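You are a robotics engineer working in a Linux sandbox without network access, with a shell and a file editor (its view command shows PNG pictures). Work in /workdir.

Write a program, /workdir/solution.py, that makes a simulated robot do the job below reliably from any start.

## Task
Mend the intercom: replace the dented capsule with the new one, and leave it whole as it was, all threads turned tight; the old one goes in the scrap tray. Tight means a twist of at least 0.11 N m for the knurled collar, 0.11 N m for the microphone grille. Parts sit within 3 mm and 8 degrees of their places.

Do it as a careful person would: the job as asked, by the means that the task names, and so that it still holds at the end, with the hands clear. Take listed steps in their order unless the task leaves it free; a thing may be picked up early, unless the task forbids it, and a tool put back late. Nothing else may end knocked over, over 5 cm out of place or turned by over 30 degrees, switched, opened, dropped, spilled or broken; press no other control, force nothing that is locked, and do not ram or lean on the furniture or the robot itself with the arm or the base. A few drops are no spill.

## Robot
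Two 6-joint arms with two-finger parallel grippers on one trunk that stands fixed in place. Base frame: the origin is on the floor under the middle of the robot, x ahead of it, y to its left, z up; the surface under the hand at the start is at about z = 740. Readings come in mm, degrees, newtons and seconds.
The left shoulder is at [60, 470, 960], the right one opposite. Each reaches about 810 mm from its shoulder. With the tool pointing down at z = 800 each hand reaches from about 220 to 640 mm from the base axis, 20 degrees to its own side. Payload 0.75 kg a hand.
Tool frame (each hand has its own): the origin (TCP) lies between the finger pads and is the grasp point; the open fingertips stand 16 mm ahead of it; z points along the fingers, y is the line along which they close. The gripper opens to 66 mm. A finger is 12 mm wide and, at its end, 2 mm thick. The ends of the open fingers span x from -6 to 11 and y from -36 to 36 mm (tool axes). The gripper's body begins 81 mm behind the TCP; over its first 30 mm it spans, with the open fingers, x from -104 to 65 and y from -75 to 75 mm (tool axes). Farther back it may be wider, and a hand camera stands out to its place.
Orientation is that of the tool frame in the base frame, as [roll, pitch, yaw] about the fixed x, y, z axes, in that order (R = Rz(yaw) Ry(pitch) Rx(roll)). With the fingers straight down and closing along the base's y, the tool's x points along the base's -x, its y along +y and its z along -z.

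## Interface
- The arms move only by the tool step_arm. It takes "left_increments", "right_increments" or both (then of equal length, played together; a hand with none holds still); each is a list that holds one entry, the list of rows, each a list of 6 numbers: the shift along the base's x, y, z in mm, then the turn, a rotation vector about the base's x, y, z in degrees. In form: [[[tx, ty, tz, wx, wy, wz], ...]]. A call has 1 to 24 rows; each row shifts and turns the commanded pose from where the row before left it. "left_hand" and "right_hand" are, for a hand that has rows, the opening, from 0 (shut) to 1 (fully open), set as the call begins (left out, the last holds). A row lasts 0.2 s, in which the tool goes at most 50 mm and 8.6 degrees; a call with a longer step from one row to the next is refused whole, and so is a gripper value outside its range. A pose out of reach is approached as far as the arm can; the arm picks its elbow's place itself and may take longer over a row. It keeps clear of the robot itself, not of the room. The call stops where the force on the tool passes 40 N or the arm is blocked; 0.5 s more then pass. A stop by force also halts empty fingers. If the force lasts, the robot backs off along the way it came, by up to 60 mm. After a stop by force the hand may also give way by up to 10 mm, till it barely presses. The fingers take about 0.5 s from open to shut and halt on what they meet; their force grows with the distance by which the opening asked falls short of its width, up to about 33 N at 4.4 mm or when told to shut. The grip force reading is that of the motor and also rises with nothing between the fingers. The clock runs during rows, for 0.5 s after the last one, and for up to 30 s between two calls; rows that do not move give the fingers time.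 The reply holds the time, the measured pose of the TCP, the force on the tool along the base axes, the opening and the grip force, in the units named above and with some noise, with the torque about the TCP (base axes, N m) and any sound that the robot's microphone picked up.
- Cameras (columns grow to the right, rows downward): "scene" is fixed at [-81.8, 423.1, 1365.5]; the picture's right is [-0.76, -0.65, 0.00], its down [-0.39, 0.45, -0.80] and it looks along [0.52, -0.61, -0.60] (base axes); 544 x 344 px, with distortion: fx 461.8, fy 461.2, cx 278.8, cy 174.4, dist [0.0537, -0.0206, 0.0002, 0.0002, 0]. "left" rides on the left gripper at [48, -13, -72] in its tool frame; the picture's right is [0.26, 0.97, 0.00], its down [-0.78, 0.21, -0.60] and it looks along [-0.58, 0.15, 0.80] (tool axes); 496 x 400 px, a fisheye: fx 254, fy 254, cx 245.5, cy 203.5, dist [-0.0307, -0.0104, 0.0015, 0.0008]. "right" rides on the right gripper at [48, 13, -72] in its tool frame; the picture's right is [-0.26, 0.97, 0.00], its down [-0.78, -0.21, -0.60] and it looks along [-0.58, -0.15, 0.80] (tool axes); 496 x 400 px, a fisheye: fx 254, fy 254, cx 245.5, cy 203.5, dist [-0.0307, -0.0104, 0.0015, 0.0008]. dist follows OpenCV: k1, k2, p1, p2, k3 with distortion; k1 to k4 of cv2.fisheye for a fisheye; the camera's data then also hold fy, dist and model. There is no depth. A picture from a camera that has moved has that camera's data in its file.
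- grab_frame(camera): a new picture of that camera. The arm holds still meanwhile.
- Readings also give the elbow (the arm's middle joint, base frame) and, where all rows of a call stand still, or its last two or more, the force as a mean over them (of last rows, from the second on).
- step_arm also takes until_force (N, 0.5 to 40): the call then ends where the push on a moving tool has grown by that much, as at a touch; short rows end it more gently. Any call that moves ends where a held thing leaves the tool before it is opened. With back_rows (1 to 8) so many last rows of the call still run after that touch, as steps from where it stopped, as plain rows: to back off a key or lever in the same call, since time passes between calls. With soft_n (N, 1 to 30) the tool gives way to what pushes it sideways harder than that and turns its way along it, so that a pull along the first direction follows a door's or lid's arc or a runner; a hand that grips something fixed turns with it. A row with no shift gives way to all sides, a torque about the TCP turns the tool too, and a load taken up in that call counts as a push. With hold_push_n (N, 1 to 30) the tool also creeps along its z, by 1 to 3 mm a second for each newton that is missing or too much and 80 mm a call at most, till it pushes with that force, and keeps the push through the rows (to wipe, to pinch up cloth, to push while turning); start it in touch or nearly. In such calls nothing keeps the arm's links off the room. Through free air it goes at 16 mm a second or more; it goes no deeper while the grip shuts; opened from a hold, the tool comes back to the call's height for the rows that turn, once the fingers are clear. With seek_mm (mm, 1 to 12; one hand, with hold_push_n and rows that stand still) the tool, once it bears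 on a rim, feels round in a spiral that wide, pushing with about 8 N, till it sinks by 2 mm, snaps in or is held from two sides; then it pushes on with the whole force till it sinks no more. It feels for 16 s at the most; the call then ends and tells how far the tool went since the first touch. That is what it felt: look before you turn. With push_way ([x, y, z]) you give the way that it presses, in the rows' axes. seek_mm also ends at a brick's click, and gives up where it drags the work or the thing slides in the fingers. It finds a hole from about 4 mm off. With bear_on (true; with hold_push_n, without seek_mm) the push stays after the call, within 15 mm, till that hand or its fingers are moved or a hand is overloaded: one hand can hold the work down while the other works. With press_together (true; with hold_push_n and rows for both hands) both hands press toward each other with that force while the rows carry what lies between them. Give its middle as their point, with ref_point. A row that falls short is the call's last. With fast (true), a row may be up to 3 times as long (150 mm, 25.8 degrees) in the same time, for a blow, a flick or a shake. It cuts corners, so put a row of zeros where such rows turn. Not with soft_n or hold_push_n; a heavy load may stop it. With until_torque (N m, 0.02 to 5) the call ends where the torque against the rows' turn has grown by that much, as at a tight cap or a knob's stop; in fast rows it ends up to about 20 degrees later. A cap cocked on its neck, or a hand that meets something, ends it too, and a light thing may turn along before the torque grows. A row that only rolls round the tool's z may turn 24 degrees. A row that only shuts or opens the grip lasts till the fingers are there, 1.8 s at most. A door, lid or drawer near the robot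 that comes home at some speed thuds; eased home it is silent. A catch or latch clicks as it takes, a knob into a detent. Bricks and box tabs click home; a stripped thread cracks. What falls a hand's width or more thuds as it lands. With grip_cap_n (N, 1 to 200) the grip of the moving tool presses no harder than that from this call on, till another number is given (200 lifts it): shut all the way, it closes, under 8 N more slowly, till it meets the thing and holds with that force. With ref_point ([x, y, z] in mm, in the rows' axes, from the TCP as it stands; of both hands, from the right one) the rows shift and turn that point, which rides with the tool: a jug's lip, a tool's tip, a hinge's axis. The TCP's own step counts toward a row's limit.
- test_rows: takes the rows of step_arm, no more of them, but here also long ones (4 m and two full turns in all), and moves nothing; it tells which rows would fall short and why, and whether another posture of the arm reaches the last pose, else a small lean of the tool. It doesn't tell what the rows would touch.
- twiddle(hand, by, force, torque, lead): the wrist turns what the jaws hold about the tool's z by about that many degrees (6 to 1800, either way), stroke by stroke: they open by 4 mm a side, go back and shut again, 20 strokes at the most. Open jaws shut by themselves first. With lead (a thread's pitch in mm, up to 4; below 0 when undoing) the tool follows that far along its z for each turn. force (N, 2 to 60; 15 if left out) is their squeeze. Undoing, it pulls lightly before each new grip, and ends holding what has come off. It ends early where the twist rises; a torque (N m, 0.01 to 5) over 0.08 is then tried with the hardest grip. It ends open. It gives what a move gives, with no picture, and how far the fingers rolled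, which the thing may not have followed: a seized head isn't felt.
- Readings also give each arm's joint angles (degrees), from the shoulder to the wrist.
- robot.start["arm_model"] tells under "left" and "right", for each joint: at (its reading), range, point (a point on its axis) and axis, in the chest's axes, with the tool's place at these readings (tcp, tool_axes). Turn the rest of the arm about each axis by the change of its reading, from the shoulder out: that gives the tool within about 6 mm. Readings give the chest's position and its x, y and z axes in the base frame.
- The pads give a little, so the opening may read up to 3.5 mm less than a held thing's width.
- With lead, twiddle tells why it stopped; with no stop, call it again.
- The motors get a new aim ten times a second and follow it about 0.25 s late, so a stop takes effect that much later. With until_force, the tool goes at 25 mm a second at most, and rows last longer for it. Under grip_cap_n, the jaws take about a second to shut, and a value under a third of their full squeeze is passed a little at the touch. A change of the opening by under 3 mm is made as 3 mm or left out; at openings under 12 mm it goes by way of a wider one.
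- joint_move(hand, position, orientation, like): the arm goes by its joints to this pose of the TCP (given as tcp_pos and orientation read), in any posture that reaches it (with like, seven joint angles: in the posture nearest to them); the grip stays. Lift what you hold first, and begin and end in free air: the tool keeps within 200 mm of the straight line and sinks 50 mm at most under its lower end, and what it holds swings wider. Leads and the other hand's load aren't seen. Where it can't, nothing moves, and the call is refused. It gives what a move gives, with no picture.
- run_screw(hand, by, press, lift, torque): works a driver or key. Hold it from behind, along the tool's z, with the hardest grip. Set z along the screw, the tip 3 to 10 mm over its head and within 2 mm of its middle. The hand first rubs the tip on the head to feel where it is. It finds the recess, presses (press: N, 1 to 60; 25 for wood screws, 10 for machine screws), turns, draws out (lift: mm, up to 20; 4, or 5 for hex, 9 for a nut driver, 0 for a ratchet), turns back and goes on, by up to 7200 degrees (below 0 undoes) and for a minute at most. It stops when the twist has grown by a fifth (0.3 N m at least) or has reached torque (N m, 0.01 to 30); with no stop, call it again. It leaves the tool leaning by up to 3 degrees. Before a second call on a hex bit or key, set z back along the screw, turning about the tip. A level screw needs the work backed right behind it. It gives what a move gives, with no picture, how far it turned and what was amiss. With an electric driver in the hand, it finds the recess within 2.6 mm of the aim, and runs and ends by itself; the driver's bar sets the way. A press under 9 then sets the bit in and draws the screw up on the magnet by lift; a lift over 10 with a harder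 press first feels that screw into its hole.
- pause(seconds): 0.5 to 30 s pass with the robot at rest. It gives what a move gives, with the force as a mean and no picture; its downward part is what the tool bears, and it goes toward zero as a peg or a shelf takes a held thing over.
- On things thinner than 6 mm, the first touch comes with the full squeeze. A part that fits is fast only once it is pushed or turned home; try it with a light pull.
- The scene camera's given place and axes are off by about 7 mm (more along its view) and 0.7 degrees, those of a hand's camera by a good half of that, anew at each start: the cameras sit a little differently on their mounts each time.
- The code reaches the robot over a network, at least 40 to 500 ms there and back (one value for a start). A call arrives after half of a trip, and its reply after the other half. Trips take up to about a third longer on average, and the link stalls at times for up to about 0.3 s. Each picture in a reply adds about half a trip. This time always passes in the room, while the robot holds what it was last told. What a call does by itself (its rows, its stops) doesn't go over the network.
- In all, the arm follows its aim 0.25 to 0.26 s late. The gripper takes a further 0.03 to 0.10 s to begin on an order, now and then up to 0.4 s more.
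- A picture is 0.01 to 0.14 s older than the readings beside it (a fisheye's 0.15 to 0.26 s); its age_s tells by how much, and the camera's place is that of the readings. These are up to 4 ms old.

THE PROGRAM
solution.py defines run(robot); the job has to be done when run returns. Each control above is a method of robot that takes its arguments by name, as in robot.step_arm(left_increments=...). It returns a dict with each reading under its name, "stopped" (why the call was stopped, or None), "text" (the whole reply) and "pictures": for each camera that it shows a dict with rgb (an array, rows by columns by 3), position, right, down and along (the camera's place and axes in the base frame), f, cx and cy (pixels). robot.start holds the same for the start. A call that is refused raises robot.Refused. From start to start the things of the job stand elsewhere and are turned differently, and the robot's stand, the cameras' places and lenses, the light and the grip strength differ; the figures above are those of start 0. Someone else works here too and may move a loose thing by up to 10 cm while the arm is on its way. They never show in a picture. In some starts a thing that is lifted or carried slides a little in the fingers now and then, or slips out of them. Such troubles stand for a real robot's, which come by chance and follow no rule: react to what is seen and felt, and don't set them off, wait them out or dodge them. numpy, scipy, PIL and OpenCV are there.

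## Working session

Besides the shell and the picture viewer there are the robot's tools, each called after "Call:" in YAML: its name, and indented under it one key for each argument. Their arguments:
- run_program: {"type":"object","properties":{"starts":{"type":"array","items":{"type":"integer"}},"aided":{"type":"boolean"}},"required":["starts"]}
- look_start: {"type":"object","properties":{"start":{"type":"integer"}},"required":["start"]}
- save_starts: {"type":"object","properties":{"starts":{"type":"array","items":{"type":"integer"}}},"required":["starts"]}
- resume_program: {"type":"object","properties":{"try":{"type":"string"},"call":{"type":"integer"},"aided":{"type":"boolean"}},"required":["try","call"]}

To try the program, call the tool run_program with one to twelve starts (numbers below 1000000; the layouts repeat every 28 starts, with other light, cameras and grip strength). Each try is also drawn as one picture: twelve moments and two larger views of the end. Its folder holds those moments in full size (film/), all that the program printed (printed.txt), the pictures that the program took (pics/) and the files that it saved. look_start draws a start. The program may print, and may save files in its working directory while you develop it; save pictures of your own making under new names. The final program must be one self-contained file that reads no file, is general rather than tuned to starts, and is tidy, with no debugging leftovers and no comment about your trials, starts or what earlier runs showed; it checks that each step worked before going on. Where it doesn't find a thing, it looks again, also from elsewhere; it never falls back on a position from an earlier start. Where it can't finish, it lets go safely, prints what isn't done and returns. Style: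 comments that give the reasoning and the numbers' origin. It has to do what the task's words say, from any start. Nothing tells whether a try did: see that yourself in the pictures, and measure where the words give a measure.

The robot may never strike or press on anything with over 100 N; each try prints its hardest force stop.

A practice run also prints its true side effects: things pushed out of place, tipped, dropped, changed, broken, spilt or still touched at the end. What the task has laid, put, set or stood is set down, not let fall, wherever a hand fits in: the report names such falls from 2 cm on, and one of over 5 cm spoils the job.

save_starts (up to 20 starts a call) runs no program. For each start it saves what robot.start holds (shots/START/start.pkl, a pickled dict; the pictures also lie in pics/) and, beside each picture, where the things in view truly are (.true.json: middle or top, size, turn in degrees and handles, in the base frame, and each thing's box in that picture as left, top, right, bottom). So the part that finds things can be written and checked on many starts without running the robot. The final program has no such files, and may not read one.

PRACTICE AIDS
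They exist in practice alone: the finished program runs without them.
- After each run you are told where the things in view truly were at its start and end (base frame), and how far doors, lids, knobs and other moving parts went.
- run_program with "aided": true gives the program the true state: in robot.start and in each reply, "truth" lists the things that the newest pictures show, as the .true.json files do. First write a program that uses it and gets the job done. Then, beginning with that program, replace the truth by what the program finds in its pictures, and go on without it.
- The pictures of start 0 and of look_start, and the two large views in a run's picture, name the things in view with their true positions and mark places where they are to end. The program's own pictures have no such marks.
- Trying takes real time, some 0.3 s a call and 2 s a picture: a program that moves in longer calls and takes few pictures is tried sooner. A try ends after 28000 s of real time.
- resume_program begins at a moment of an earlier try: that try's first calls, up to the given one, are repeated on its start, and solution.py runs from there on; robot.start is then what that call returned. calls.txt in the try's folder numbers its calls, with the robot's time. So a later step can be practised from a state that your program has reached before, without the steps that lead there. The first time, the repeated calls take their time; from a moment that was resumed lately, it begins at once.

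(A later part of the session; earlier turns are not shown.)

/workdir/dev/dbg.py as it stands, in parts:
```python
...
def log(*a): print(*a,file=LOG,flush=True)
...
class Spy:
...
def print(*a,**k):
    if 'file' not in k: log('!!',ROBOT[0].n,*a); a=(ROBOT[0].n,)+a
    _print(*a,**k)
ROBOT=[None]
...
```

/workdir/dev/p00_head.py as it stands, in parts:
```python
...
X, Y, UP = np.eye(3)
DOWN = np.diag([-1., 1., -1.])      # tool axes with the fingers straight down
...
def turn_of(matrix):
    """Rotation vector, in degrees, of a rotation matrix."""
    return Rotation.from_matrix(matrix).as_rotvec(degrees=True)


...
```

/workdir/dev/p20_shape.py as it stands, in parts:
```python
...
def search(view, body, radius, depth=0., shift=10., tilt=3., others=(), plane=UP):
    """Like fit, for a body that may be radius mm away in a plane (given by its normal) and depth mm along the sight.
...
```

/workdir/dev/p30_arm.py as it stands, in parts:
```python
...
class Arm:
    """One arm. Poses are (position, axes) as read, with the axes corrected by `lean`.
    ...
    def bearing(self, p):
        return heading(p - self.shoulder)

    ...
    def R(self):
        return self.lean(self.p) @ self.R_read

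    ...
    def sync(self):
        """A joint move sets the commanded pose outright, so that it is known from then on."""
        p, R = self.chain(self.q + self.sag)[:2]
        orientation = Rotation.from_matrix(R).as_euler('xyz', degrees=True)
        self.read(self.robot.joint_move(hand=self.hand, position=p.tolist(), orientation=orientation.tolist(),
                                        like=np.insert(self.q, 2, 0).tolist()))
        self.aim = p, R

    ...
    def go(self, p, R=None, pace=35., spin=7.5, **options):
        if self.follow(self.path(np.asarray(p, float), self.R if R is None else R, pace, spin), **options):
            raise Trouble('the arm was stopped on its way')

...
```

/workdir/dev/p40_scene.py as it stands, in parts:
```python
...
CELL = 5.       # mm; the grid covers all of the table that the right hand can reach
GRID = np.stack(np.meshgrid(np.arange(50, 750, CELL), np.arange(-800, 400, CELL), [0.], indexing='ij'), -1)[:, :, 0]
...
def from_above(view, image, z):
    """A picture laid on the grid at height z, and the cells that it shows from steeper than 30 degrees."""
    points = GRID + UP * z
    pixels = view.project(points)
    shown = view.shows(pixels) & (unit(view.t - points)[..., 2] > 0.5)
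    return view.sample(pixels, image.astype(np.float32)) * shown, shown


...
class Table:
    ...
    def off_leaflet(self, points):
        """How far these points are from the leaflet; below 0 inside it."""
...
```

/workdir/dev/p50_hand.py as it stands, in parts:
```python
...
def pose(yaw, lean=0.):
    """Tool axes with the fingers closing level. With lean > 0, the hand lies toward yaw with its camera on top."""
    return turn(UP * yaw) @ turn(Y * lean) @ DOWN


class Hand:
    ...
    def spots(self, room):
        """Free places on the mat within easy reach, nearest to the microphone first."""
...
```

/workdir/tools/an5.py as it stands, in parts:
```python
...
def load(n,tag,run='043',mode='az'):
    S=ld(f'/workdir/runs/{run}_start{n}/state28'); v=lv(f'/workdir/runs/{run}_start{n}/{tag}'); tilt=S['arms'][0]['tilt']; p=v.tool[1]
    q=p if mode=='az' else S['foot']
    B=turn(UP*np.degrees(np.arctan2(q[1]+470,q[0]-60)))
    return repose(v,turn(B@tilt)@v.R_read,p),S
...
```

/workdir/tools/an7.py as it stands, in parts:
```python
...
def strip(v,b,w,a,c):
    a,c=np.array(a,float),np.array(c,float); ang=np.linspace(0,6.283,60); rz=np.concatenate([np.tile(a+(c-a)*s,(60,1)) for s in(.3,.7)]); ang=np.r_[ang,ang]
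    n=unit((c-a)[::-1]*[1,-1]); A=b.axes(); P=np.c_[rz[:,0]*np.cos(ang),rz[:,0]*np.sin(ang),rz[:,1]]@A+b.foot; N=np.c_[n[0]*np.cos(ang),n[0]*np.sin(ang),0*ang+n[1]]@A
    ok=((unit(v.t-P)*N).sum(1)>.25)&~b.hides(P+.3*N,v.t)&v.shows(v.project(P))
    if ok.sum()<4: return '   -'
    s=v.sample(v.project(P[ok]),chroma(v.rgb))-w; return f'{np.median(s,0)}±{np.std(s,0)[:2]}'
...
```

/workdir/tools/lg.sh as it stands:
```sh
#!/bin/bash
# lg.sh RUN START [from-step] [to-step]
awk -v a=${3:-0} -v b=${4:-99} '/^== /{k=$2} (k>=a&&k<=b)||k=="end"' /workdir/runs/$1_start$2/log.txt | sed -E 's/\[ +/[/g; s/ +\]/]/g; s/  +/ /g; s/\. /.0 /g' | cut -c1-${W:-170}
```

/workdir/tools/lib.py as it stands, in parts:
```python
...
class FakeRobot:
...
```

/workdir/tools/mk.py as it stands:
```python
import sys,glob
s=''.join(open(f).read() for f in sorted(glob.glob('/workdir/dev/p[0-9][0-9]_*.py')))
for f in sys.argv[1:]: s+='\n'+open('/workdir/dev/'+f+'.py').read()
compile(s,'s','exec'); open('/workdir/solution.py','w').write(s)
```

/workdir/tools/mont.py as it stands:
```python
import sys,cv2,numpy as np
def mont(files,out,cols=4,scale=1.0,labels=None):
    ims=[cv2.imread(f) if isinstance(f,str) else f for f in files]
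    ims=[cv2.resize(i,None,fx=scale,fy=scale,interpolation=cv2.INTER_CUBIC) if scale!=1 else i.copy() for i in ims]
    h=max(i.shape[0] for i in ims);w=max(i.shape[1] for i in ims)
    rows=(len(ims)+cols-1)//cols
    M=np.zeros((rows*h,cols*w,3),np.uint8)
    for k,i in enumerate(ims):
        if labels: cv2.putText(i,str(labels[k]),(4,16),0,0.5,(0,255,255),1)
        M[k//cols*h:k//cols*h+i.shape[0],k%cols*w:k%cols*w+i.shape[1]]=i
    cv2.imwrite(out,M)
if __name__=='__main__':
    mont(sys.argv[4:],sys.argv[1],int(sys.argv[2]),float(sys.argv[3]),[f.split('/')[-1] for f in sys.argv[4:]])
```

```bash
cd /workdir && W=210 tools/lg.sh 055 12 1 1 | head -40; W=210 tools/lg.sh 055 13 13 13; grep -rh -A6 "test_rows" runs/*/printed.txt | head -20; cat dev/b4.py dev/b5.py
```

```text
== 1 find the new capsule call 27 t 44 [interco 340 -56 778 y-65 t0]
 31 located new capsule [337.1 -247.9 748.2] [-74.7 62.9] 0.79 [new cap 334 -243 752 y-36 t98]
 choose 60 [340.0 -244.4 759.] yaw 50 lean 0
 35 see new ca [325.3 -259.5 754.] d [-2.2 0.5 4.9] tilt [-73.4 59.3] 0.63 0.74
 39 see new ca [326.0 -258.8 754.2] d [0.8 0.4 -1.6] tilt [-76.7 63.1] 0.67 0.74
 42 see new ca [325.9 -259.1 754.3] d [-0.1 -0.3 -0.1] tilt [-76.7 63.5] 0.61 0.68
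 44 shut new ca [20.1 -0.0 8.3] w 18.1 p [339.5 -243.7 762.9] q [1.3 38.6 -9.8]
 46 held new ca [21.0 -0.0 7.8] 99.6 w 18.1 <[0.9 -0.2 -0.5] 100 0.69 0.74> <[0.9 -0.2 -0.3] 99 0.74 0.77> [new cap 336 -243 783 y-38 t98]
 choose 59920 [395.7 -509.6 764.2] yaw 82 lean -2
 50 held new ca [20.9 -0.0 8.2] 99.6 w 18.1 <[-0.1 -0.3 0.3] 100 0.71 0.76> <[0.1 -0.2 0.1] 99 0.68 0.74> [new cap 396 -518 783 y-5 t96]
 64 feel True 781.5->763.0 of 748.5 -1.3/2 -0.7/3 -1.2/3 -0.7/2 -0.7/2 -0.8/2 -0.2/3 -0.1/3 1.0/7 lat [-1.1 1.]
 67 let go new ca [391.7 -529.2 754.2] [-96.9 13.3]
 >> 70 step_arm right hand out of reach, approached as far as the arm can: row 2 (row 2: the arm would meet the robot's body; short by 15.0 mm and 0.0 degrees)
!! 71 Trying again, since the arm was stopped on its way.
 78 see mic [342.7 -62.4 741.7] d [-0.6 0.3 0.2] tilt [-0.0 -0.] 0.92 0.85
 >> 81 step_arm right hand out of reach, approached as far as the arm can: row 4 (row 4: the arm would meet the robot's body; short by 6.0 mm and 0.0 degrees)
!! 82 Trying again, since the arm was stopped on its way.
 89 see mic [342.9 -62.4 741.8] d [-0.1 0.5 0.2] tilt [0.0 0.] 0.93 0.85
 >> 92 step_arm right hand out of reach, approached as far as the arm can: row 3 (row 3: the arm would meet the robot's body; short by 6.0 mm and 0.0 degrees)
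!! 93 Trying again, since the arm was stopped on its way.
 100 see mic [342.8 -62.5 741.8] d [0.2 1.8 -0.3] tilt [-0.0 -0.] 0.91 0.85
 >> 103 step_arm right hand out of reach, approached as far as the arm can: row 4 (row 4: the arm would meet the robot's body; short by 6.0 mm and 0.0 degrees)
!! 104 Trying again, since the arm was stopped on its way.
 111 see mic [343.1 -62.5 741.8] d [0.4 0.2 0.2] tilt [-0.0 -0.] 0.92 0.85
 >> 114 step_arm right hand out of reach, approached as far as the arm can: row 4 (row 4: the arm would meet the robot's body; short by 5.0 mm and 0.0 degrees)
!! 115 Trying again, since the arm was stopped on its way.
 122 see mic [342.7 -62.7 741.8] d [-0.1 0.1 0.1] tilt [-0.1 0.] 0.91 0.83
 >> 125 step_arm right hand out of reach, approached as far as the arm can: row 4 (row 4: the arm would meet the robot's body; short by 3.0 mm and 0.0 degrees)
line 1638, in take_stock
 self.loose[part] = self.see(self.look_down(body.middle, 120), body, 20, 3.)
 ~~~~~~~~~~~~~~^^^^^^^^^^^^^^^^^^
 File "solution.py", line 1020, in look_down
 self.travel(p + unit(flat(p)) * max(NEAR - 40 - norm(flat(p)), 0), R)
 ~~~~~~~~~~~^^^^^^^^^^^^^^^^^^^^^^^^^^^^^^^^^^^^^^^^^^^^^^^^^^^^^^^^^^
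 File "solution.py", line 1009, in travel
 arm.go(p, R, pace=20)
 ~~~~~~^^^^^^^^^^^^^^^
 File "solution.py", line 720, in go
 raise Trouble('the arm was stopped on its way')
<run_path>.Trouble: the arm was stopped on its way
== 13 scrap the dented capsule call 1214 t 1677 [interco 337 -98 778 y-104 t0]
 1217 tray 0.89 [-5.0 0.0 0.]
 choose 10 [254.5 -190.1 772.7] yaw -155 lean 0
 1222 see dented [257.5 -187.6 737.9] d [-0.7 0.8 -2.2] tilt [0.0 0.] 0.71 0.74
 1226 see dented [256.8 -187.6 738.1] d [-0.7 -0.0 0.2] tilt [0.1 0.] 0.58 0.67
 1233 see dented [256.6 -187.6 737.9] d [-0.1 -0.0 -0.3] tilt [0.2 0.1] 0.61 0.62
 1235 shut dented [3.4 0.0 32.9] w 18.5 p [252.1 -189.6 771.2] q [-1.4 37.5 -152.5]
 1237 held dented [4.6 -0.0 32.3] -0.3 w 18.5 <[1.1 -0.4 -0.6] -0 0.67 0.61> <[1.4 -0.5 -0.7] 0 0.73 0.64> [dented 257 -180 790 y-103 t1]
 choose 87 [463.3 133.0 774.4] yaw 72 lean -50
 1242 tray 0.63 [0.0 -5.0 0.]
 choose 77 [453.2 145.3 774.4] yaw 72 lean -50
 1246 held dented [5.2 -0.0 30.4] -0.3 w 18.5 <[0.6 -0.2 -1.9] -0 0.54 0.57> <[0.6 -0.0 -2.1] -4 0.62 0.62> [dented 456 150 795 y136 t50]
 >> 1251 step_arm right hand out of reach, approached as far as the arm can: row 2 (row 2: joint 2 at its end (1 is at the shoulder); short by 5.0 mm and 0.0 degrees)
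 1272 feel True 770.3->769.7 of 757.7 1.0/14 1.0/16 1.4/16 1.9/17 2.2/17 2.7/17 3.0/17 3.6/18 lat [-3.3 -0.2]
 1275 let go dented [437.5 153.4 746.1] [47.9 -15.3]
 1276 scrapped
!! 1276 Trying again, since the dented capsule is not to be seen in the tray.
 1284 see mic [340.3 -102.5 740.2] d [0.3 -0.2 0.1] tilt [0.0 -0.] 0.93 0.88
 1288 see dented [444.0 146.1 741.6] d [6.6 -7.2 -4.4] tilt [47.6 -15.1] 0.41 0.13
 1291 located dented capsule [432.8 96.3 749.4] [-90.3 37.8] 0.67 [dented 426 104 756 y-33 t98]
 1293 tray 0.79 [-35.0 -20.0 0.]
== end 1294 1802.2 [interco 337 -98 778 y-104 t0] [new cap 337 -98 825 y-20 t0] [microph 337 -98 831 y-9 t0] [dented 426 104 756 y-33 t98] [scrap t 429 141 751 y-64 t0] [capsule 444 -246 748 y-89 t0] [interco 6
!! 1294 done 1294 1802
def run(robot):
    job=drive(robot,'/workdir/st.pkl',until=8); a=job.arm
    RING.force=200.; RING.shut=22.5
    job.pick(RING,OLD); R=pose(a.bearing(job.foot))
    over=lambda h,off=(0,0):job.foot+UP*h-R@job.held.foot+R@[off[0],off[1],0]
    job.travel(over(125),R); job.see_mic(a.look(),20)
    for off in ((0,0),(1,0),(0,1),(-1,0),(0,-1),(2,0),(0,2),(-2,0),(0,-2),(3,0),(0,3),(-2,-2)):
        a.settle(over(104,off),R,1.,job.held.foot); v=a.look(); job.see_mic(v,3); job.check_held(v)
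        a.settle(over(103,off),R,.4,job.held.foot); q0=a.q; s=''
        log('V',off,'sag',np.round(a.sag,2).tolist(),'slack',np.round(a.slack,2).tolist())
        goal=over(88,off)
        for k in range(3):
            t=a.feel(goal,R,1.5); e=R.T@(a.p+a.R@job.held.foot-job.foot); s+=f' | {t} h{-e[2]:.1f} xy {e[0]:.1f},{e[1]:.1f} F{a.force[2]:.0f}'
            if not t: break
            for d in (15,-30,15): a.roll(d)
            e=R.T@(a.p+a.R@job.held.foot-job.foot); s+=f' tw h{-e[2]:.1f} xy {e[0]:.1f},{e[1]:.1f}'
        log('V    ',s,'dq',np.round(a.q-q0,2)[[0,3]].tolist())
        a.go(flat(a.p)+UP*over(110)[2],pace=3,learn=0.); a.look(); log('V    ',a.width,tr(a.robot,'ring','intercom mic'))
def run(robot):
    job=drive(robot,'/workdir/st.pkl',until=8); a=job.arm
    p=np.array([380,-300,930.]); a.go(p,pose(a.bearing(p)))
    def raw(row,n,calls):
        p0,R0=a.p,a.R_read
        for _ in range(calls): a.read(a.robot.step_arm(right_increments=[[row]*n]))
        log('V',row,n*calls,'moved',np.round(a.p-p0,1),np.round(turn_of(a.R_read@R0.T),2).tolist())
    raw([0,5,0,0,0,2],1,1); raw([0,.04,0,0,0,.04],24,8); raw([0,.14,0,0,0,.014],24,4); raw([0,.004,0,0,0,.004],24,10);raw([0,.04,0,0,0,.04],1,60); raw([0,0,0,0,0,0],1,40)
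    raw([0,-5,0,0,0,-2],1,1)
    for k in range(3):
        p0=a.p
        for _ in range(15):
            for s in (1,-1): a.read(a.robot.step_arm(right_increments=[[[0,3*s,3*s,s*.3,s*.3,s*.5]]*2]))
        log('V to and fro',np.round(a.p-p0,1))
```

```bash
cd /workdir && ls shots/0 shots/0/pics; python3 - <<'E'
import json,glob,numpy as np
for s in range(28):
    T={}
    for f in glob.glob(f'shots/{s}/**/*.true.json',recursive=True):
        j=json.load(open(f)); j=j if isinstance(j,list) else j.get('things',j)
        for t in j:
            if 'centre' in t: T[t['name']]=t
    g=lambda k:[t for n,t in T.items() if k in n][0]
    m,tr,b=g('intercom mic'),g('scrap'),g('new cap')
    d=lambda t,y:np.hypot(t['centre'][0]-60,t['centre'][1]-y)
    print(s,'mic',np.round(m['centre'][:2]).astype(int),int(d(m,-470)),int(d(m,470)),'tray',np.round(tr['centre'][:2]).astype(int),int(tr['yaw']),'R',int(d(tr,-470)),'L',int(d(tr,470)),'new',np.round(b['centre']).astype(int))
print(tr)
E
```

```text
shots/0:
pics
start.pkl

shots/0/pics:
000_left.json
000_left.png
000_left.true.json
000_right.json
000_right.png
000_right.true.json
000_scene.json
000_scene.png
000_scene.true.json
0 mic [346 -49] 508 592 tray [438 122] -115 R 702 L 513 new [ 436 -285  763]
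1 mic [ 366 -116] 467 661 tray [431 114] -68 R 691 L 514 new [ 405 -291  764]
2 mic [ 323 -152] 412 675 tray [368  76] -74 R 626 L 500 new [ 387 -310  763]
3 mic [ 353 -125] 452 663 tray [433 108] -87 R 687 L 519 new [ 449 -303  763]
4 mic [ 388 -207] 420 752 tray [414   4] -117 R 591 L 585 new [ 372 -431  752]
5 mic [362 -67] 503 616 tray [428 132] -100 R 705 L 499 new [ 533 -323  752]
6 mic [334 -69] 485 604 tray [371 122] -83 R 668 L 466 new [ 375 -189  752]
7 mic [ 272 -240] 312 740 tray [376  -3] -93 R 563 L 568 new [ 396 -342  763]
8 mic [ 270 -243] 309 743 tray [380  96] -109 R 650 L 492 new [ 391 -269  763]
9 mic [ 382 -130] 468 680 tray [462  66] -89 R 670 L 569 new [ 387 -344  752]
10 mic [ 431 -144] 493 717 tray [430  51] -76 R 639 L 558 new [ 450 -328  763]
11 mic [ 276 -140] 394 647 tray [396 146] -69 R 701 L 466 new [ 381 -263  763]
12 mic [340 -56] 499 595 tray [559   3] -162 R 687 L 683 new [ 334 -243  752]
13 mic [337 -92] 468 626 tray [468 167] -62 R 756 L 508 new [ 520 -207  752]
14 mic [ 368 -101] 480 648 tray [417  85] -95 R 659 L 525 new [ 444 -293  763]
15 mic [345 -91] 474 629 tray [448 155] -119 R 735 L 499 new [ 384 -234  752]
16 mic [ 319 -102] 450 627 tray [459  61] -94 R 664 L 571 new [ 493 -324  763]
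17 mic [ 433 -110] 518 689 tray [437  67] -99 R 656 L 551 new [ 504 -258  755]
18 mic [ 352 -200] 397 730 tray [434  82] -94 R 666 L 538 new [ 415 -330  763]
19 mic [ 325 -155] 411 678 tray [443  75] -72 R 666 L 550 new [ 483 -286  752]
20 mic [ 347 -182] 406 712 tray [415  56] -76 R 634 L 545 new [ 351 -396  752]
21 mic [ 389 -153] 456 704 tray [373 129] -92 R 675 L 462 new [ 440 -327  763]
22 mic [282 -38] 485 554 tray [401 181] -111 R 734 L 446 new [ 357 -207  755]
23 mic [460 -42] 585 649 tray [472 158] -107 R 751 L 516 new [ 435 -236  763]
24 mic [ 325 -116] 442 643 tray [389  59] -108 R 622 L 526 new [ 397 -287  752]
25 mic [ 382 -225] 404 765 tray [365 -41] -86 R 526 L 595 new [ 362 -384  752]
26 mic [347   4] 554 547 tray [375 229] -105 R 766 L 396 new [ 392 -171  763]
27 mic [ 360 -211] 396 744 tray [380  17] -103 R 582 L 554 new [ 395 -360  763]
{'name': 'scrap tray', 'centre': [380.0, 17.0, 751.0], 'size': [120.0, 90.0, 22.0], 'yaw': -103.0, 'tilt': 0, 'foot_top_z': [740.0, 762.0], 'box': [211, 115, 320, 206]}
```

```bash
cd /workdir && python3 - <<'E'
import pickle
s=pickle.load(open('shots/0/start.pkl','rb'))
print(s['arm_model']['right'])
E
cat > dev/b6.py <<'E'
def run(robot):
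    robot=ROBOT[0]=Spy(robot); r=robot.r
    left=Arm(robot,'left'); left.sync(); left.go([260,420,1070],DOWN)
    a=Arm(robot,'right'); a.sync(); a.go([400,-300,950],DOWN)
    shown=0
    for z,lean,yo in ((765,0,0),(860,0,0),(950,0,0),(765,0,90),(765,0,-90),(765,38,90),(765,38,-90),(765,-50,90),(765,-50,-90)):
        log('z',z,'lean',lean,'yaw off',yo)
        for y in range(-650,151,50):
            ps=[np.array([x,y,z],float) for x in range(560,159,-25)]
            rows=[]; p,R=a.aim
            for q in ps:
                Q=pose(a.bearing(q)+yo,lean); rows.append(np.r_[q-p,turn_of(Q@R.T)].tolist()); p,R=q,Q
            o=r.test_rows(right_increments=[rows])
            if shown<3 and y in(-500,-100,100): log({k:v for k,v in o.items() if k!='pictures'}); shown+=1
            log('T',y,o['text'].replace('\n',' | '))
E
python3 tools/mk.py dbg b6
```

```text
{'at': [42.08, 13.17, 0.01, 84.65, -0.02, 83.06, 41.82], 'range': [[-175.0, 175.0], [-104.0, 70.0], [0.0, 0.0], [2.0, 178.0], [-175.0, 175.0], [-105.0, 126.0], [-175.0, 175.0]], 'point': [[60.0, -470.0, -48.0], [60.0, -470.0, 0.0], [60.0, -470.0, 0.0], [153.8, -385.3, 278.5], [300.8, -252.5, 251.3], [374.4, -186.2, 237.7], [373.2, -187.3, 133.0]], 'axis': [[0.0, 0.0, 1.0], [-0.6701, 0.7422, 0.0], [0.0, 0.0, 0.0], [-0.6701, 0.7422, 0.0], [0.7353, 0.6639, -0.1361], [-0.6702, 0.7422, -0.0004], [-0.0112, -0.0107, -0.9999]], 'slides': [False, False, False, False, False, False, False], 'tcp': [372.2, -188.3, 38.0], 'tool_axes': [[-0.9999, -0.0037, 0.0104], [-0.0038, 0.9999, -0.0106], [-0.0104, -0.0107, -0.9999]]}
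```

Call:
run_program:
  starts: [12]
  aided: true

```text
start 12: the program ran to its end; ended at 18 s after 157 calls; force stops 0; side effects: none; picture: runs/058_start12/film.png
truly, at the start (base frame, mm): intercom microphone middle [340.0, -56.0, 778.0], turned -65.0 degrees; new capsule middle [334.0, -243.0, 752.0], turned -36.0 degrees; microphone grille middle [340.0, -56.0, 831.0], turned -65.0 degrees; scrap tray top [559.0, 3.0, 744.0], turned -162.0 degrees; capsule board middle [269.0, -284.0, 748.0], turned -128.0 degrees; scrap tray middle [559.0, 3.0, 751.0], turned -162.0 degrees; intercom leaflet middle [624.0, -246.0, 873.0], turned -139.0 degrees
truly, at the end (base frame, mm): intercom microphone middle [340.0, -56.0, 778.0], turned -65.0 degrees; new capsule middle [334.0, -243.0, 752.0], turned -36.0 degrees; microphone grille middle [340.0, -56.0, 831.0], turned -65.0 degrees; scrap tray top [559.0, 3.0, 744.0], turned -162.0 degrees; capsule board middle [269.0, -284.0, 748.0], turned -128.0 degrees; intercom leaflet middle [624.0, -246.0, 873.0], turned -139.0 degrees; scrap tray middle [559.0, 3.0, 751.0], turned -162.0 degrees
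```

```bash
cd /workdir && head -8 runs/058_start12/log.txt | cut -c1-900
```

```text
z 765 lean 0 yaw off 0
T -650 every row is in reach
T -600 right hand would fall short: row 16, 17 (row 16: the arm would meet the robot's body; short by 27.0 mm and 5.0 degrees; no clear posture reaches the last pose from here; it does with the tool turned by [2.0, 15.0, 0.0] degrees about the base axes)
T -550 right hand would fall short: row 15, 16, 17 (row 15: the arm would meet the robot's body; short by 19.0 mm and 3.0 degrees; no clear posture reaches the last pose from here)
{'stopped': None, 'text': "right hand would fall short: row 15, 16, 17 (row 15: the arm would meet the robot's body; short by 21.0 mm and 1.0 degrees; no clear posture reaches the last pose from here)", 'right hand would fall short': "row 15, 16, 17 (row 15: the arm would meet the robot's body; short by 21.0 mm and 1.0 degrees; no clear posture reaches the last pose from here)", 'truth': [{'name': 'intercom microphone', 'centre': [340.0, -56.0, 778.0], 'size': [112.0, 112.0, 76.0], 'yaw': -65.0, 'tilt': 0, 'foot_top_z': [740.0, 816.0]}, {'name': 'new capsule', 'centre': [334.0, -243.0, 752.0], 'size': [26.0, 26.0, 31.0], 'yaw': -36.0, 'tilt': 98, 'foot_top_z': [734.0, 769.0]}, {'name': 'microphone grille', 'centre': [340.0, -56.0, 831.0], 'size': [48.0, 48.0, 57.0], 'yaw': -65.0, 'tilt': 0, 'foot_top_z': [802.0, 859.0]}, {'name': 'scrap tray', 'top': [559.0, 3.0, 744.0], 'size': [110.0, 
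T -500 right hand would fall short: row 15, 16, 17 (row 15: the arm would meet the robot's body; short by 21.0 mm and 1.0 degrees; no clear posture reaches the last pose from here)
T -450 right hand would fall short: row 15, 16, 17 (row 15: the arm would meet the robot's body; short by 27.0 mm and 1.0 degrees; no clear posture reaches the last pose from here)
T -400 right hand would fall short: row 15, 16, 17 (row 15: the arm would meet the robot's body; short by 18.0 mm and 2.0 degrees; no clear posture reaches the last pose from here)
```

```bash
cd /workdir && python3 - <<'E'
import re
out=[]
for l in open('runs/058_start12/log.txt'):
    if l.startswith('z '): out.append([l.strip().replace('yaw off','yo').replace('lean','l')])
    if l.startswith('T '):
        y=l.split()[1]; m=re.search(r'short: row ([\d, ]+)\(row \d+: (.{14})',l); s=['.']*17
        if m:
            for k in m[1].split(','): s[int(k)-1]='x'
            first=int(m[1].split(',')[0]); s[first-1]={'the arm would ':'B'}.get(m[2],m[2][6] if m[2].startswith('joint') else 'F')
        out[-1].append(f'{y:>4} '+''.join(s[::-1]))
for grp in (out[:5],out[5:]):
    for rows in zip(*grp): print(' '.join(f'{r:24}' for r in rows))
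E
```

```text
z 765 l 0 yo 0           z 860 l 0 yo 0           z 950 l 0 yo 0           z 765 l 0 yo 90          z 765 l 0 yo -90        
-650 .................   -650 .................   -650 .................   -650 xxB..............   -650 xxB..............  
-600 xB...............   -600 .................   -600 .................   -600 xxxB.............   -600 xxxB.............  
-550 xxB..............   -550 .................   -550 .................   -550 xxxB.............   -550 xxxB.............  
-500 xxB..............   -500 B................   -500 .................   -500 xxxB.............   -500 xxxB.............  
-450 xxB..............   -450 B................   -450 .................   -450 xxxB.............   -450 xxxB.............  
-400 xxB..............   -400 B................   -400 .................   -400 xxxB.............   -400 xxxB.............  
-350 xxB..............   -350 .................   -350 .................   -350 xxxB.............   -350 xxxB.............  
-300 xxxB.............   -300 .................   -300 .................   -300 xxxB.............   -300 xxxB.............  
-250 xxxB.............   -250 .................   -250 .................   -250 xxB..............   -250 xxxB.............  
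-200 xxxB.............   -200 .................   -200 .................   -200 xxB..............   -200 xxB..............  
-150 xxxB.............   -150 .................   -150 ................F   -150 xxB..............   -150 xxB..............  
-100 xxxx............2   -100 ...............x2   -100 ..............xxF   -100 xxx.............2   -100 xxx.............2  
 -50 xxxx..........xx2    -50 ..............xx2    -50 ............xxxxF    -50 xxx...........xx2    -50 xxx...........xx2  
   0 xxxx........xxxx2      0 ...........xxxxx2      0 ..........xxxxxxF      0 xxx.........xxxx2      0 xxx.........xxxx2  
  50 xxxx.....xxxxxxx2     50 .........xxxxxxxF     50 .......xxxxxxxxxF     50 xxx......xxxxxxx2     50 xxx......xxxxxxx2  
 100 xxxxxxxxxxxxxxxx2    100 ....xxxxxxxxxxxxF    100 xxxxxxxxxxxxxxxxF    100 xxx.xxxxxxxxxxxx2    100 xxx.xxxxxxxxxxxx2  
 150 xxxxxxxxxxxxxxxx2    150 xxxxxxxxxxxxxxxxF    150 xxxxxxxxxxxxxxxxF    150 xxxxxxxxxxxxxxxx2    150 xxxxxxxxxxxxxxxx2  
z 765 l 38 yo 90         z 765 l 38 yo -90        z 765 l -50 yo 90        z 765 l -50 yo -90      
-650 xB...............   -650 B................   -650 .................   -650 xB...............  
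-600 xxB..............   -600 xxxxB............   -600 xxxxB............   -600 xB...............  
-550 xxB..............   -550 xxxxB............   -550 xxxxB............   -550 xxB..............  
-500 xxxB.............   -500 xxxB.............   -500 xxxxB............   -500 xxxB.............  
-450 xxxB.............   -450 xxxB.............   -450 xxxB.............   -450 xxxB.............  
-400 xxxxB............   -400 xxB..............   -400 xxB..............   -400 xxxxB............  
-350 xxxxB............   -350 xxB..............   -350 xxB..............   -350 xxxxB............  
-300 xxxxxB...........   -300 xB...............   -300 xB...............   -300 xxxxxB...........  
-250 xxxxxB...........   -250 xB...............   -250 xB...............   -250 xxxxxB...........  
-200 xxxxxB...........   -200 xB...............   -200 xx..............2   -200 xxxxxx..........2  
-150 xxxxxxx.........2   -150 xx..............2   -150 xx.............x2   -150 xxxxxx.........x2  
-100 xxxxxxx.......xx2   -100 xx............xx2   -100 xx...........xxx2   -100 xxxxxx.......xxx2  
 -50 xxxxxxx......xxx2    -50 xx...........xxx2    -50 xx..........xxxx2    -50 xxxxxx......xxxx2  
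   0 xxxxxxx...xxxxxx2      0 xx........xxxxxx2      0 xx.......xxxxxxx2      0 xxxxxx...xxxxxxx2  
  50 xxxxxxxxxxxxxxxx2     50 xx.....xxxxxxxxx2     50 xx...xxxxxxxxxxx2     50 xxxxxxxxxxxxxxxx2  
 100 xxxxxxxxxxxxxxxx2    100 xxxxxxxxxxxxxxxx2    100 xxxxxxxxxxxxxxxx2    100 xxxxxxxxxxxxxxxx2  
 150 xxxxxxxxxxxxxxxx2    150 xxxxxxxxxxxxxxxx2    150 xxxxxxxxxxxxxxxx2    150 xxxxxxxxxxxxxxxx2  
```

```bash
cd /workdir && cat tools/lib.py; ls runs/055_start12/*.pkl; cat tools/cr.py
```

```text
import sys,pickle,glob,json,os; sys.path.insert(0,'/workdir/tools')
from mont import mont
import numpy as np
def source(upto='p99'):
    s=''.join(open(f).read() for f in sorted(glob.glob('/workdir/dev/p[0-9][0-9]_*.py')) if os.path.basename(f)<upto+'z')
    if '@@FINGERS@@' in s: s=s.replace('@@FINGERS@@',str(np.round(pickle.load(open('/workdir/tools/fing.pkl','rb'))[0],2).tolist()))
    return s
exec(compile(source(),'solution','exec'))
np.set_printoptions(precision=2,suppress=True,linewidth=160)
def rpy(o): return Rotation.from_euler('xyz',o,degrees=True).as_matrix()
def ld(f): return pickle.load(open(f if f.endswith('.pkl') else f+'.pkl','rb'))
def mount_of(start,h):
    m=Mount(h); d=ld(f'/workdir/shots/{start}/start'); m.q=m.calibrate([(d['pictures'][h],66.)]); return m
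def view_of(f,m,h='right'):
    d=ld(f); return m.view(d['pictures'][h],d[h+'_gripper_width'],rpy(d[h+'_orientation']),np.array(d[h+'_tcp_pos'])),d
def overlay(view,bodies,s=3,half=70,centre=None,gamma=.7,others=(),dots=True):
    bodies=bodies if isinstance(bodies,(list,tuple)) else [bodies]
    im=(255*(view.rgb[:,:,::-1]/255.)**gamma).astype('uint8'); im[view.hidden]=im[view.hidden]*.6+np.array([60,0,0])
    U=[b.outline(view,[o for o in list(bodies)+list(others) if o is not b],4)[1] for b in bodies]
    A=np.concatenate(U) if U else np.zeros((0,2))
    c=np.round(centre if centre is not None else (A.min(0)+A.max(0))/2 if len(A) else (248,200)).astype(int)
    im=cv2.copyMakeBorder(im,300,300,300,300,0)[c[1]-half+300:c[1]+half+300,c[0]-half+300:c[0]+half+300]
    im=cv2.resize(im,None,fx=s,fy=s,interpolation=cv2.INTER_CUBIC)
    if dots:
      for u,col in zip(U,[(0,255,0),(255,0,255),(255,255,0)]*3):
        for p in u: cv2.circle(im,tuple(np.round(((p-c+half+.5)*s-.5)*8).astype(int)),5,col,-1,cv2.LINE_AA,3)
    return im
def lv(f):
    d=pickle.load(open(f if f.endswith('.view') else f+'.view','rb')); v=View.__new__(View); v.__dict__.update(d)
    v.rgb=v.rgb.astype(np.float32); v.smooth=cv2.GaussianBlur(v.rgb,(0,0),0.6); v.maps={}
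    if 'grey' not in d:
        n=int(f.split('_start')[1].split('/')[0])
        if n not in GREY: GREY[n]=mount_of(n,'right').grey
        v.grey=GREY[n]
    log=np.log(v.smooth+6); v.tint=(np.dstack([log[...,0]-log[...,1],log[...,2]-log[...,1],log.mean(2)])-v.grey).astype(np.float32)
    return v
GREY={}
class FakeRobot:
    def __init__(s,n): s.start=ld(f'/workdir/shots/{n}/start')
def truth(n):
    out={}
    for f in glob.glob(f'/workdir/shots/{n}/pics/*.true.json'):
        for t in json.load(open(f))['things']:
            if 'centre' in t: out[t['name']]=t
    return out
def crops(run,start,tags,half=80,s=2,cols=6,dz=25):
    ims=[]
    for t in tags:
        v=lv(f'/workdir/runs/{run}_start{start}/{t}'); v.hidden[:]=False
        ims.append(overlay(v,[],s,half,centre=v.project(v.tool[1]+v.tool[0][:,2]*dz),gamma=.6))
    mont(ims,'/workdir/pics/m1.png',cols,labels=list(tags))
runs/055_start12/step0_0.pkl
runs/055_start12/step1_27.pkl
from lib import *
import sys
a=sys.argv; 
if os.path.exists('/workdir/pics/m1.png'): os.remove('/workdir/pics/m1.png')
crops(a[1],a[2],a[3].split(','),*[int(x) for x in a[4:]])
```

```bash
cd /workdir && cat >> tools/lib.py <<'E'
def state(f,n=None):
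    G=globals(); n=int(f.split('_start')[1].split('/')[0]) if n is None else n; rb=FakeRobot(n)
    class U(pickle.Unpickler):
        def persistent_load(s,k): return rb if k=='robot' else G[k]
    job,k,c,keep=U(open(f,'rb')).load(); rb.start.update(keep); return job
def tmap(job,pts=(),name='/workdir/pics/m1.png'):
    T=job.table; im=np.zeros(GRID.shape[:2]+(3,),np.uint8)
    for v in job.views:
        for c in range(3):
            a,sh=from_above(v,v.rgb[...,2-c],T.z); im[...,c]=np.where(sh,np.maximum(a,im[...,c]),im[...,c])
    im=(255*(im/255.)**.6).astype('uint8'); im[T.free]=im[T.free]*.6+[0,70,0]
    lf=T.off_leaflet(GRID+UP*T.z)<0; im[lf]=im[lf]*.6+[0,0,100]
    for p in pts: i=np.round((p-GRID[0,0])[:2]/CELL).astype(int); im[i[0],i[1]]=(255,255,0)
    return cv2.resize(im[::-1,::-1],None,fx=3,fy=3,interpolation=cv2.INTER_NEAREST)
E
cd tools; python3 - <<'E'
from lib import *
j=state('/workdir/runs/055_start12/step1_27.pkl')
print(j.table.back,j.table.foot,j.tray,len(j.spots(70)),len(j.spots(40)))
cv2.imwrite('/workdir/pics/m1.png',tmap(j,j.spots(40)))
E
```

```text
[ 0.67 -0.74  0.  ] [ 496.91 -233.67  741.67] (array([565.  ,  -5.  , 753.67]), 18) 28 117
```

View /workdir/pics/m1.png

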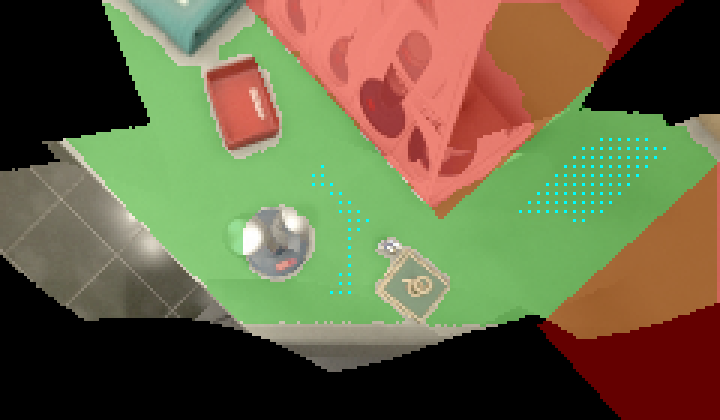

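```bash
cd /workdir && python3 tools/sm.py 054 | grep -v '^  ' | cut -d';' -f3-6; python3 tools/sm.py 055 | grep -v '^  '| cut -d';' -f2-6; W=150 tools/lg.sh 055 7 7 7 | grep -v "held\|see" | head -60
```

```text
 short 5.5 -0.2|-0.5|2.2|-0.4|2.3; sit n0/.61 s0/.71 k3/.72 k2/.71 p-1/.8 g0/.84 g0/.84; tw 53:25* 60:19*; snap 10
 short -0.3|-0.9|13.9 2.5|-0.7|2.3; sit n0/.0 g5/.23 n-0/.69 s1/.71 k1/.79 k2/.69 p0/.9 g0/.87 g0/.87; tw 54:19* 53:21*; snap 22
 short 6.1 5.7 -0.8|-0.4|2.7|10.9 -0.9|48.2 1.9; sit n0/.0 g4/.16 n-0/.68 s1/.8 k0/.79 k2/.74 p0/.92 g0/.86 g0/.86; tw 51:21* 52:22*; snap 26
 short -0.9|20.6 -0.8|28.8 2.3|-0.9|1.9; sit n-1/.75 s1/.65 k1/.74 k0/.64 p0/.96 g0/.85 g0/.86; tw 51:25* 56:22*; snap 18
 lift 13 13 11 15; short 4.0|20.8 -0.2|7.0 14.1 16.1 15.6 14.7 16.3 14.5 29.5 2.7|-1.6|2.1; sit n0/.72 s4/.66 s2/.74 k3/.76 p0/.83 g0/.87; tw 53:24* 52:20*; snap 34
 lift 12 11 11 12 12 12; short -0.5 2.9 -0.6|14.6 1.6|1.8|-2.7|5.0; sit g5/.21 n-0/.67 s0/.83 k0/.77 p0/.89 g0/.85; tw 63:15* 69:14*; snap 18
 lift 12 11 12 11 11; short 5.4 -0.1|-1.1|2.2|5.6 0.2|1.9; sit n-0/.67 s2/.72 k3/.76 p0/.89 g0/.84; tw 54:45* 60:20*; snap 26
 lift 14 12 10 13; short -0.8|0.1|2.1|-0.6|1.9; sit n-2/.41 d-2/.28 n-0/.74 s2/.71 k0/.8 p0/.92 g0/.87; tw 53:19* 57:24*; snap 14
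 short 0.3|-0.8; sit n0/.67 s0/.82 k-4/.06 k-4/.06 k-2/.06 k-1/.05; tw ; snap 18
 short 0.5|16.2 10.0 by; sit n-0/.72 s5/.12 s5/.15 s6/.13 s4/.11 s-1/.13; tw ; snap 30
 short by by by by by by; sit ; tw ; snap 
 lift 11 20 10 12; short -0.4|15.3 15.1 15.1 1.4|14.3 15.6 2.6|-1.1|24.7 2.1|by; sit n-0/.69 s0/.75 k0/.74 p1/.84 g0/.86; tw 59:21* 61:18*; snap 14
== 7 put on the new capsule call 300 t 479 [interco 270 -246 778 y-39 t0]
 choose 0 [402.0 -335.4 768.4] yaw 21 lean 0
 316 shut new ca [2.5 0.0 28.2] w 18.3 p [400.7 -333.0 775.9] q [-5.3 35.6 6.5]
 343 feel True 848.1->837.8 of 832.3 0.8/2 0.3/2 0.2/3 -0.6/4 0.1/2 1.6/9 lat [0.1 0.6]
 short -0.5
 344 push -10.0 False [272.7 -233.4 837.5] F [1.4 1.5 15.4]
 345 push -14.0 False [272.6 -233.5 837.4] F [2.9 2.2 19.6]
 346 push -18.0 False [272.5 -233.5 837.4] F [4.1 2.8 20.4]
 347 push -22.0 False [272.2 -233.6 837.1] F [5.9 4.5 22.1]
 348 push -26.0 False [272.1 -233.8 836.9] F [5.8 5.8 22.6]
 349 push -30.0 False [271.9 -234.3 835.8] F [6.3 5.5 24.2]
 350 push -34.0 False [270.7 -235.2 833.8] F [9.7 8.1 23.8]
 355 lift [12.5 0.] 0.92
!! 357 Trying again, since the new capsule does not snap in.
 381 feel True 846.9->839.0 of 830.1 0.8/-1 0.4/3 0.7/3 0.4/4 1.4/7 lat [-0.4 0.2]
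 short 2.9
 382 push -10.0 False [271.5 -234.6 835.9] F [4.4 3.3 3.]
 383 push -14.0 False [271.4 -234.6 835.7] F [5.7 3.6 7.8]
 384 push -18.0 False [271.5 -234.8 835.6] F [6.6 4.4 9.1]
 385 push -22.0 False [271.5 -234.8 835.4] F [7.2 4.2 12.6]
 386 push -26.0 False [271.7 -234.7 835.4] F [6.9 3.8 16.6]
 387 push -30.0 False [271.6 -234.7 835.3] F [7.9 5.3 18.9]
 388 push -34.0 False [271.5 -234.8 834.9] F [8.9 6.5 22.3]
 393 lift [11.8 0.2] 0.91
!! 395 Trying again, since the new capsule does not snap in.
 427 feel True 846.3->835.6 of 830.2 -1.4/-0 -0.9/4 -0.4/3 -0.3/4 -0.4/2 0.3/5 1.8/12 lat [0.5 0.3]
 short -0.6
 428 push -10.0 False [271.9 -235.0 835.] F [2.2 2.2 15.]
 429 push -14.0 False [271.6 -235.2 834.8] F [2.5 2.0 19.]
 >> 430 step_arm heard: snap
 430 push -18.0 False [271.8 -234.7 834.] F [3.2 2.5 21.5]
 434 let go new ca [270.7 -236.2 806.7] [0.3 0.4]
 436 sit new capsule [0.1 0.0 -0.1] 0.68 0.67
== end 1089 1445.4 [interco 267 -252 778 y-41 t0] [new cap 267 -252 825 y-2 t0] [microph 267 -252 831 y42 t0] [dented 376 -8 759 y-22 t0] [scrap t 376
!! 1089 done 1089 1445
```

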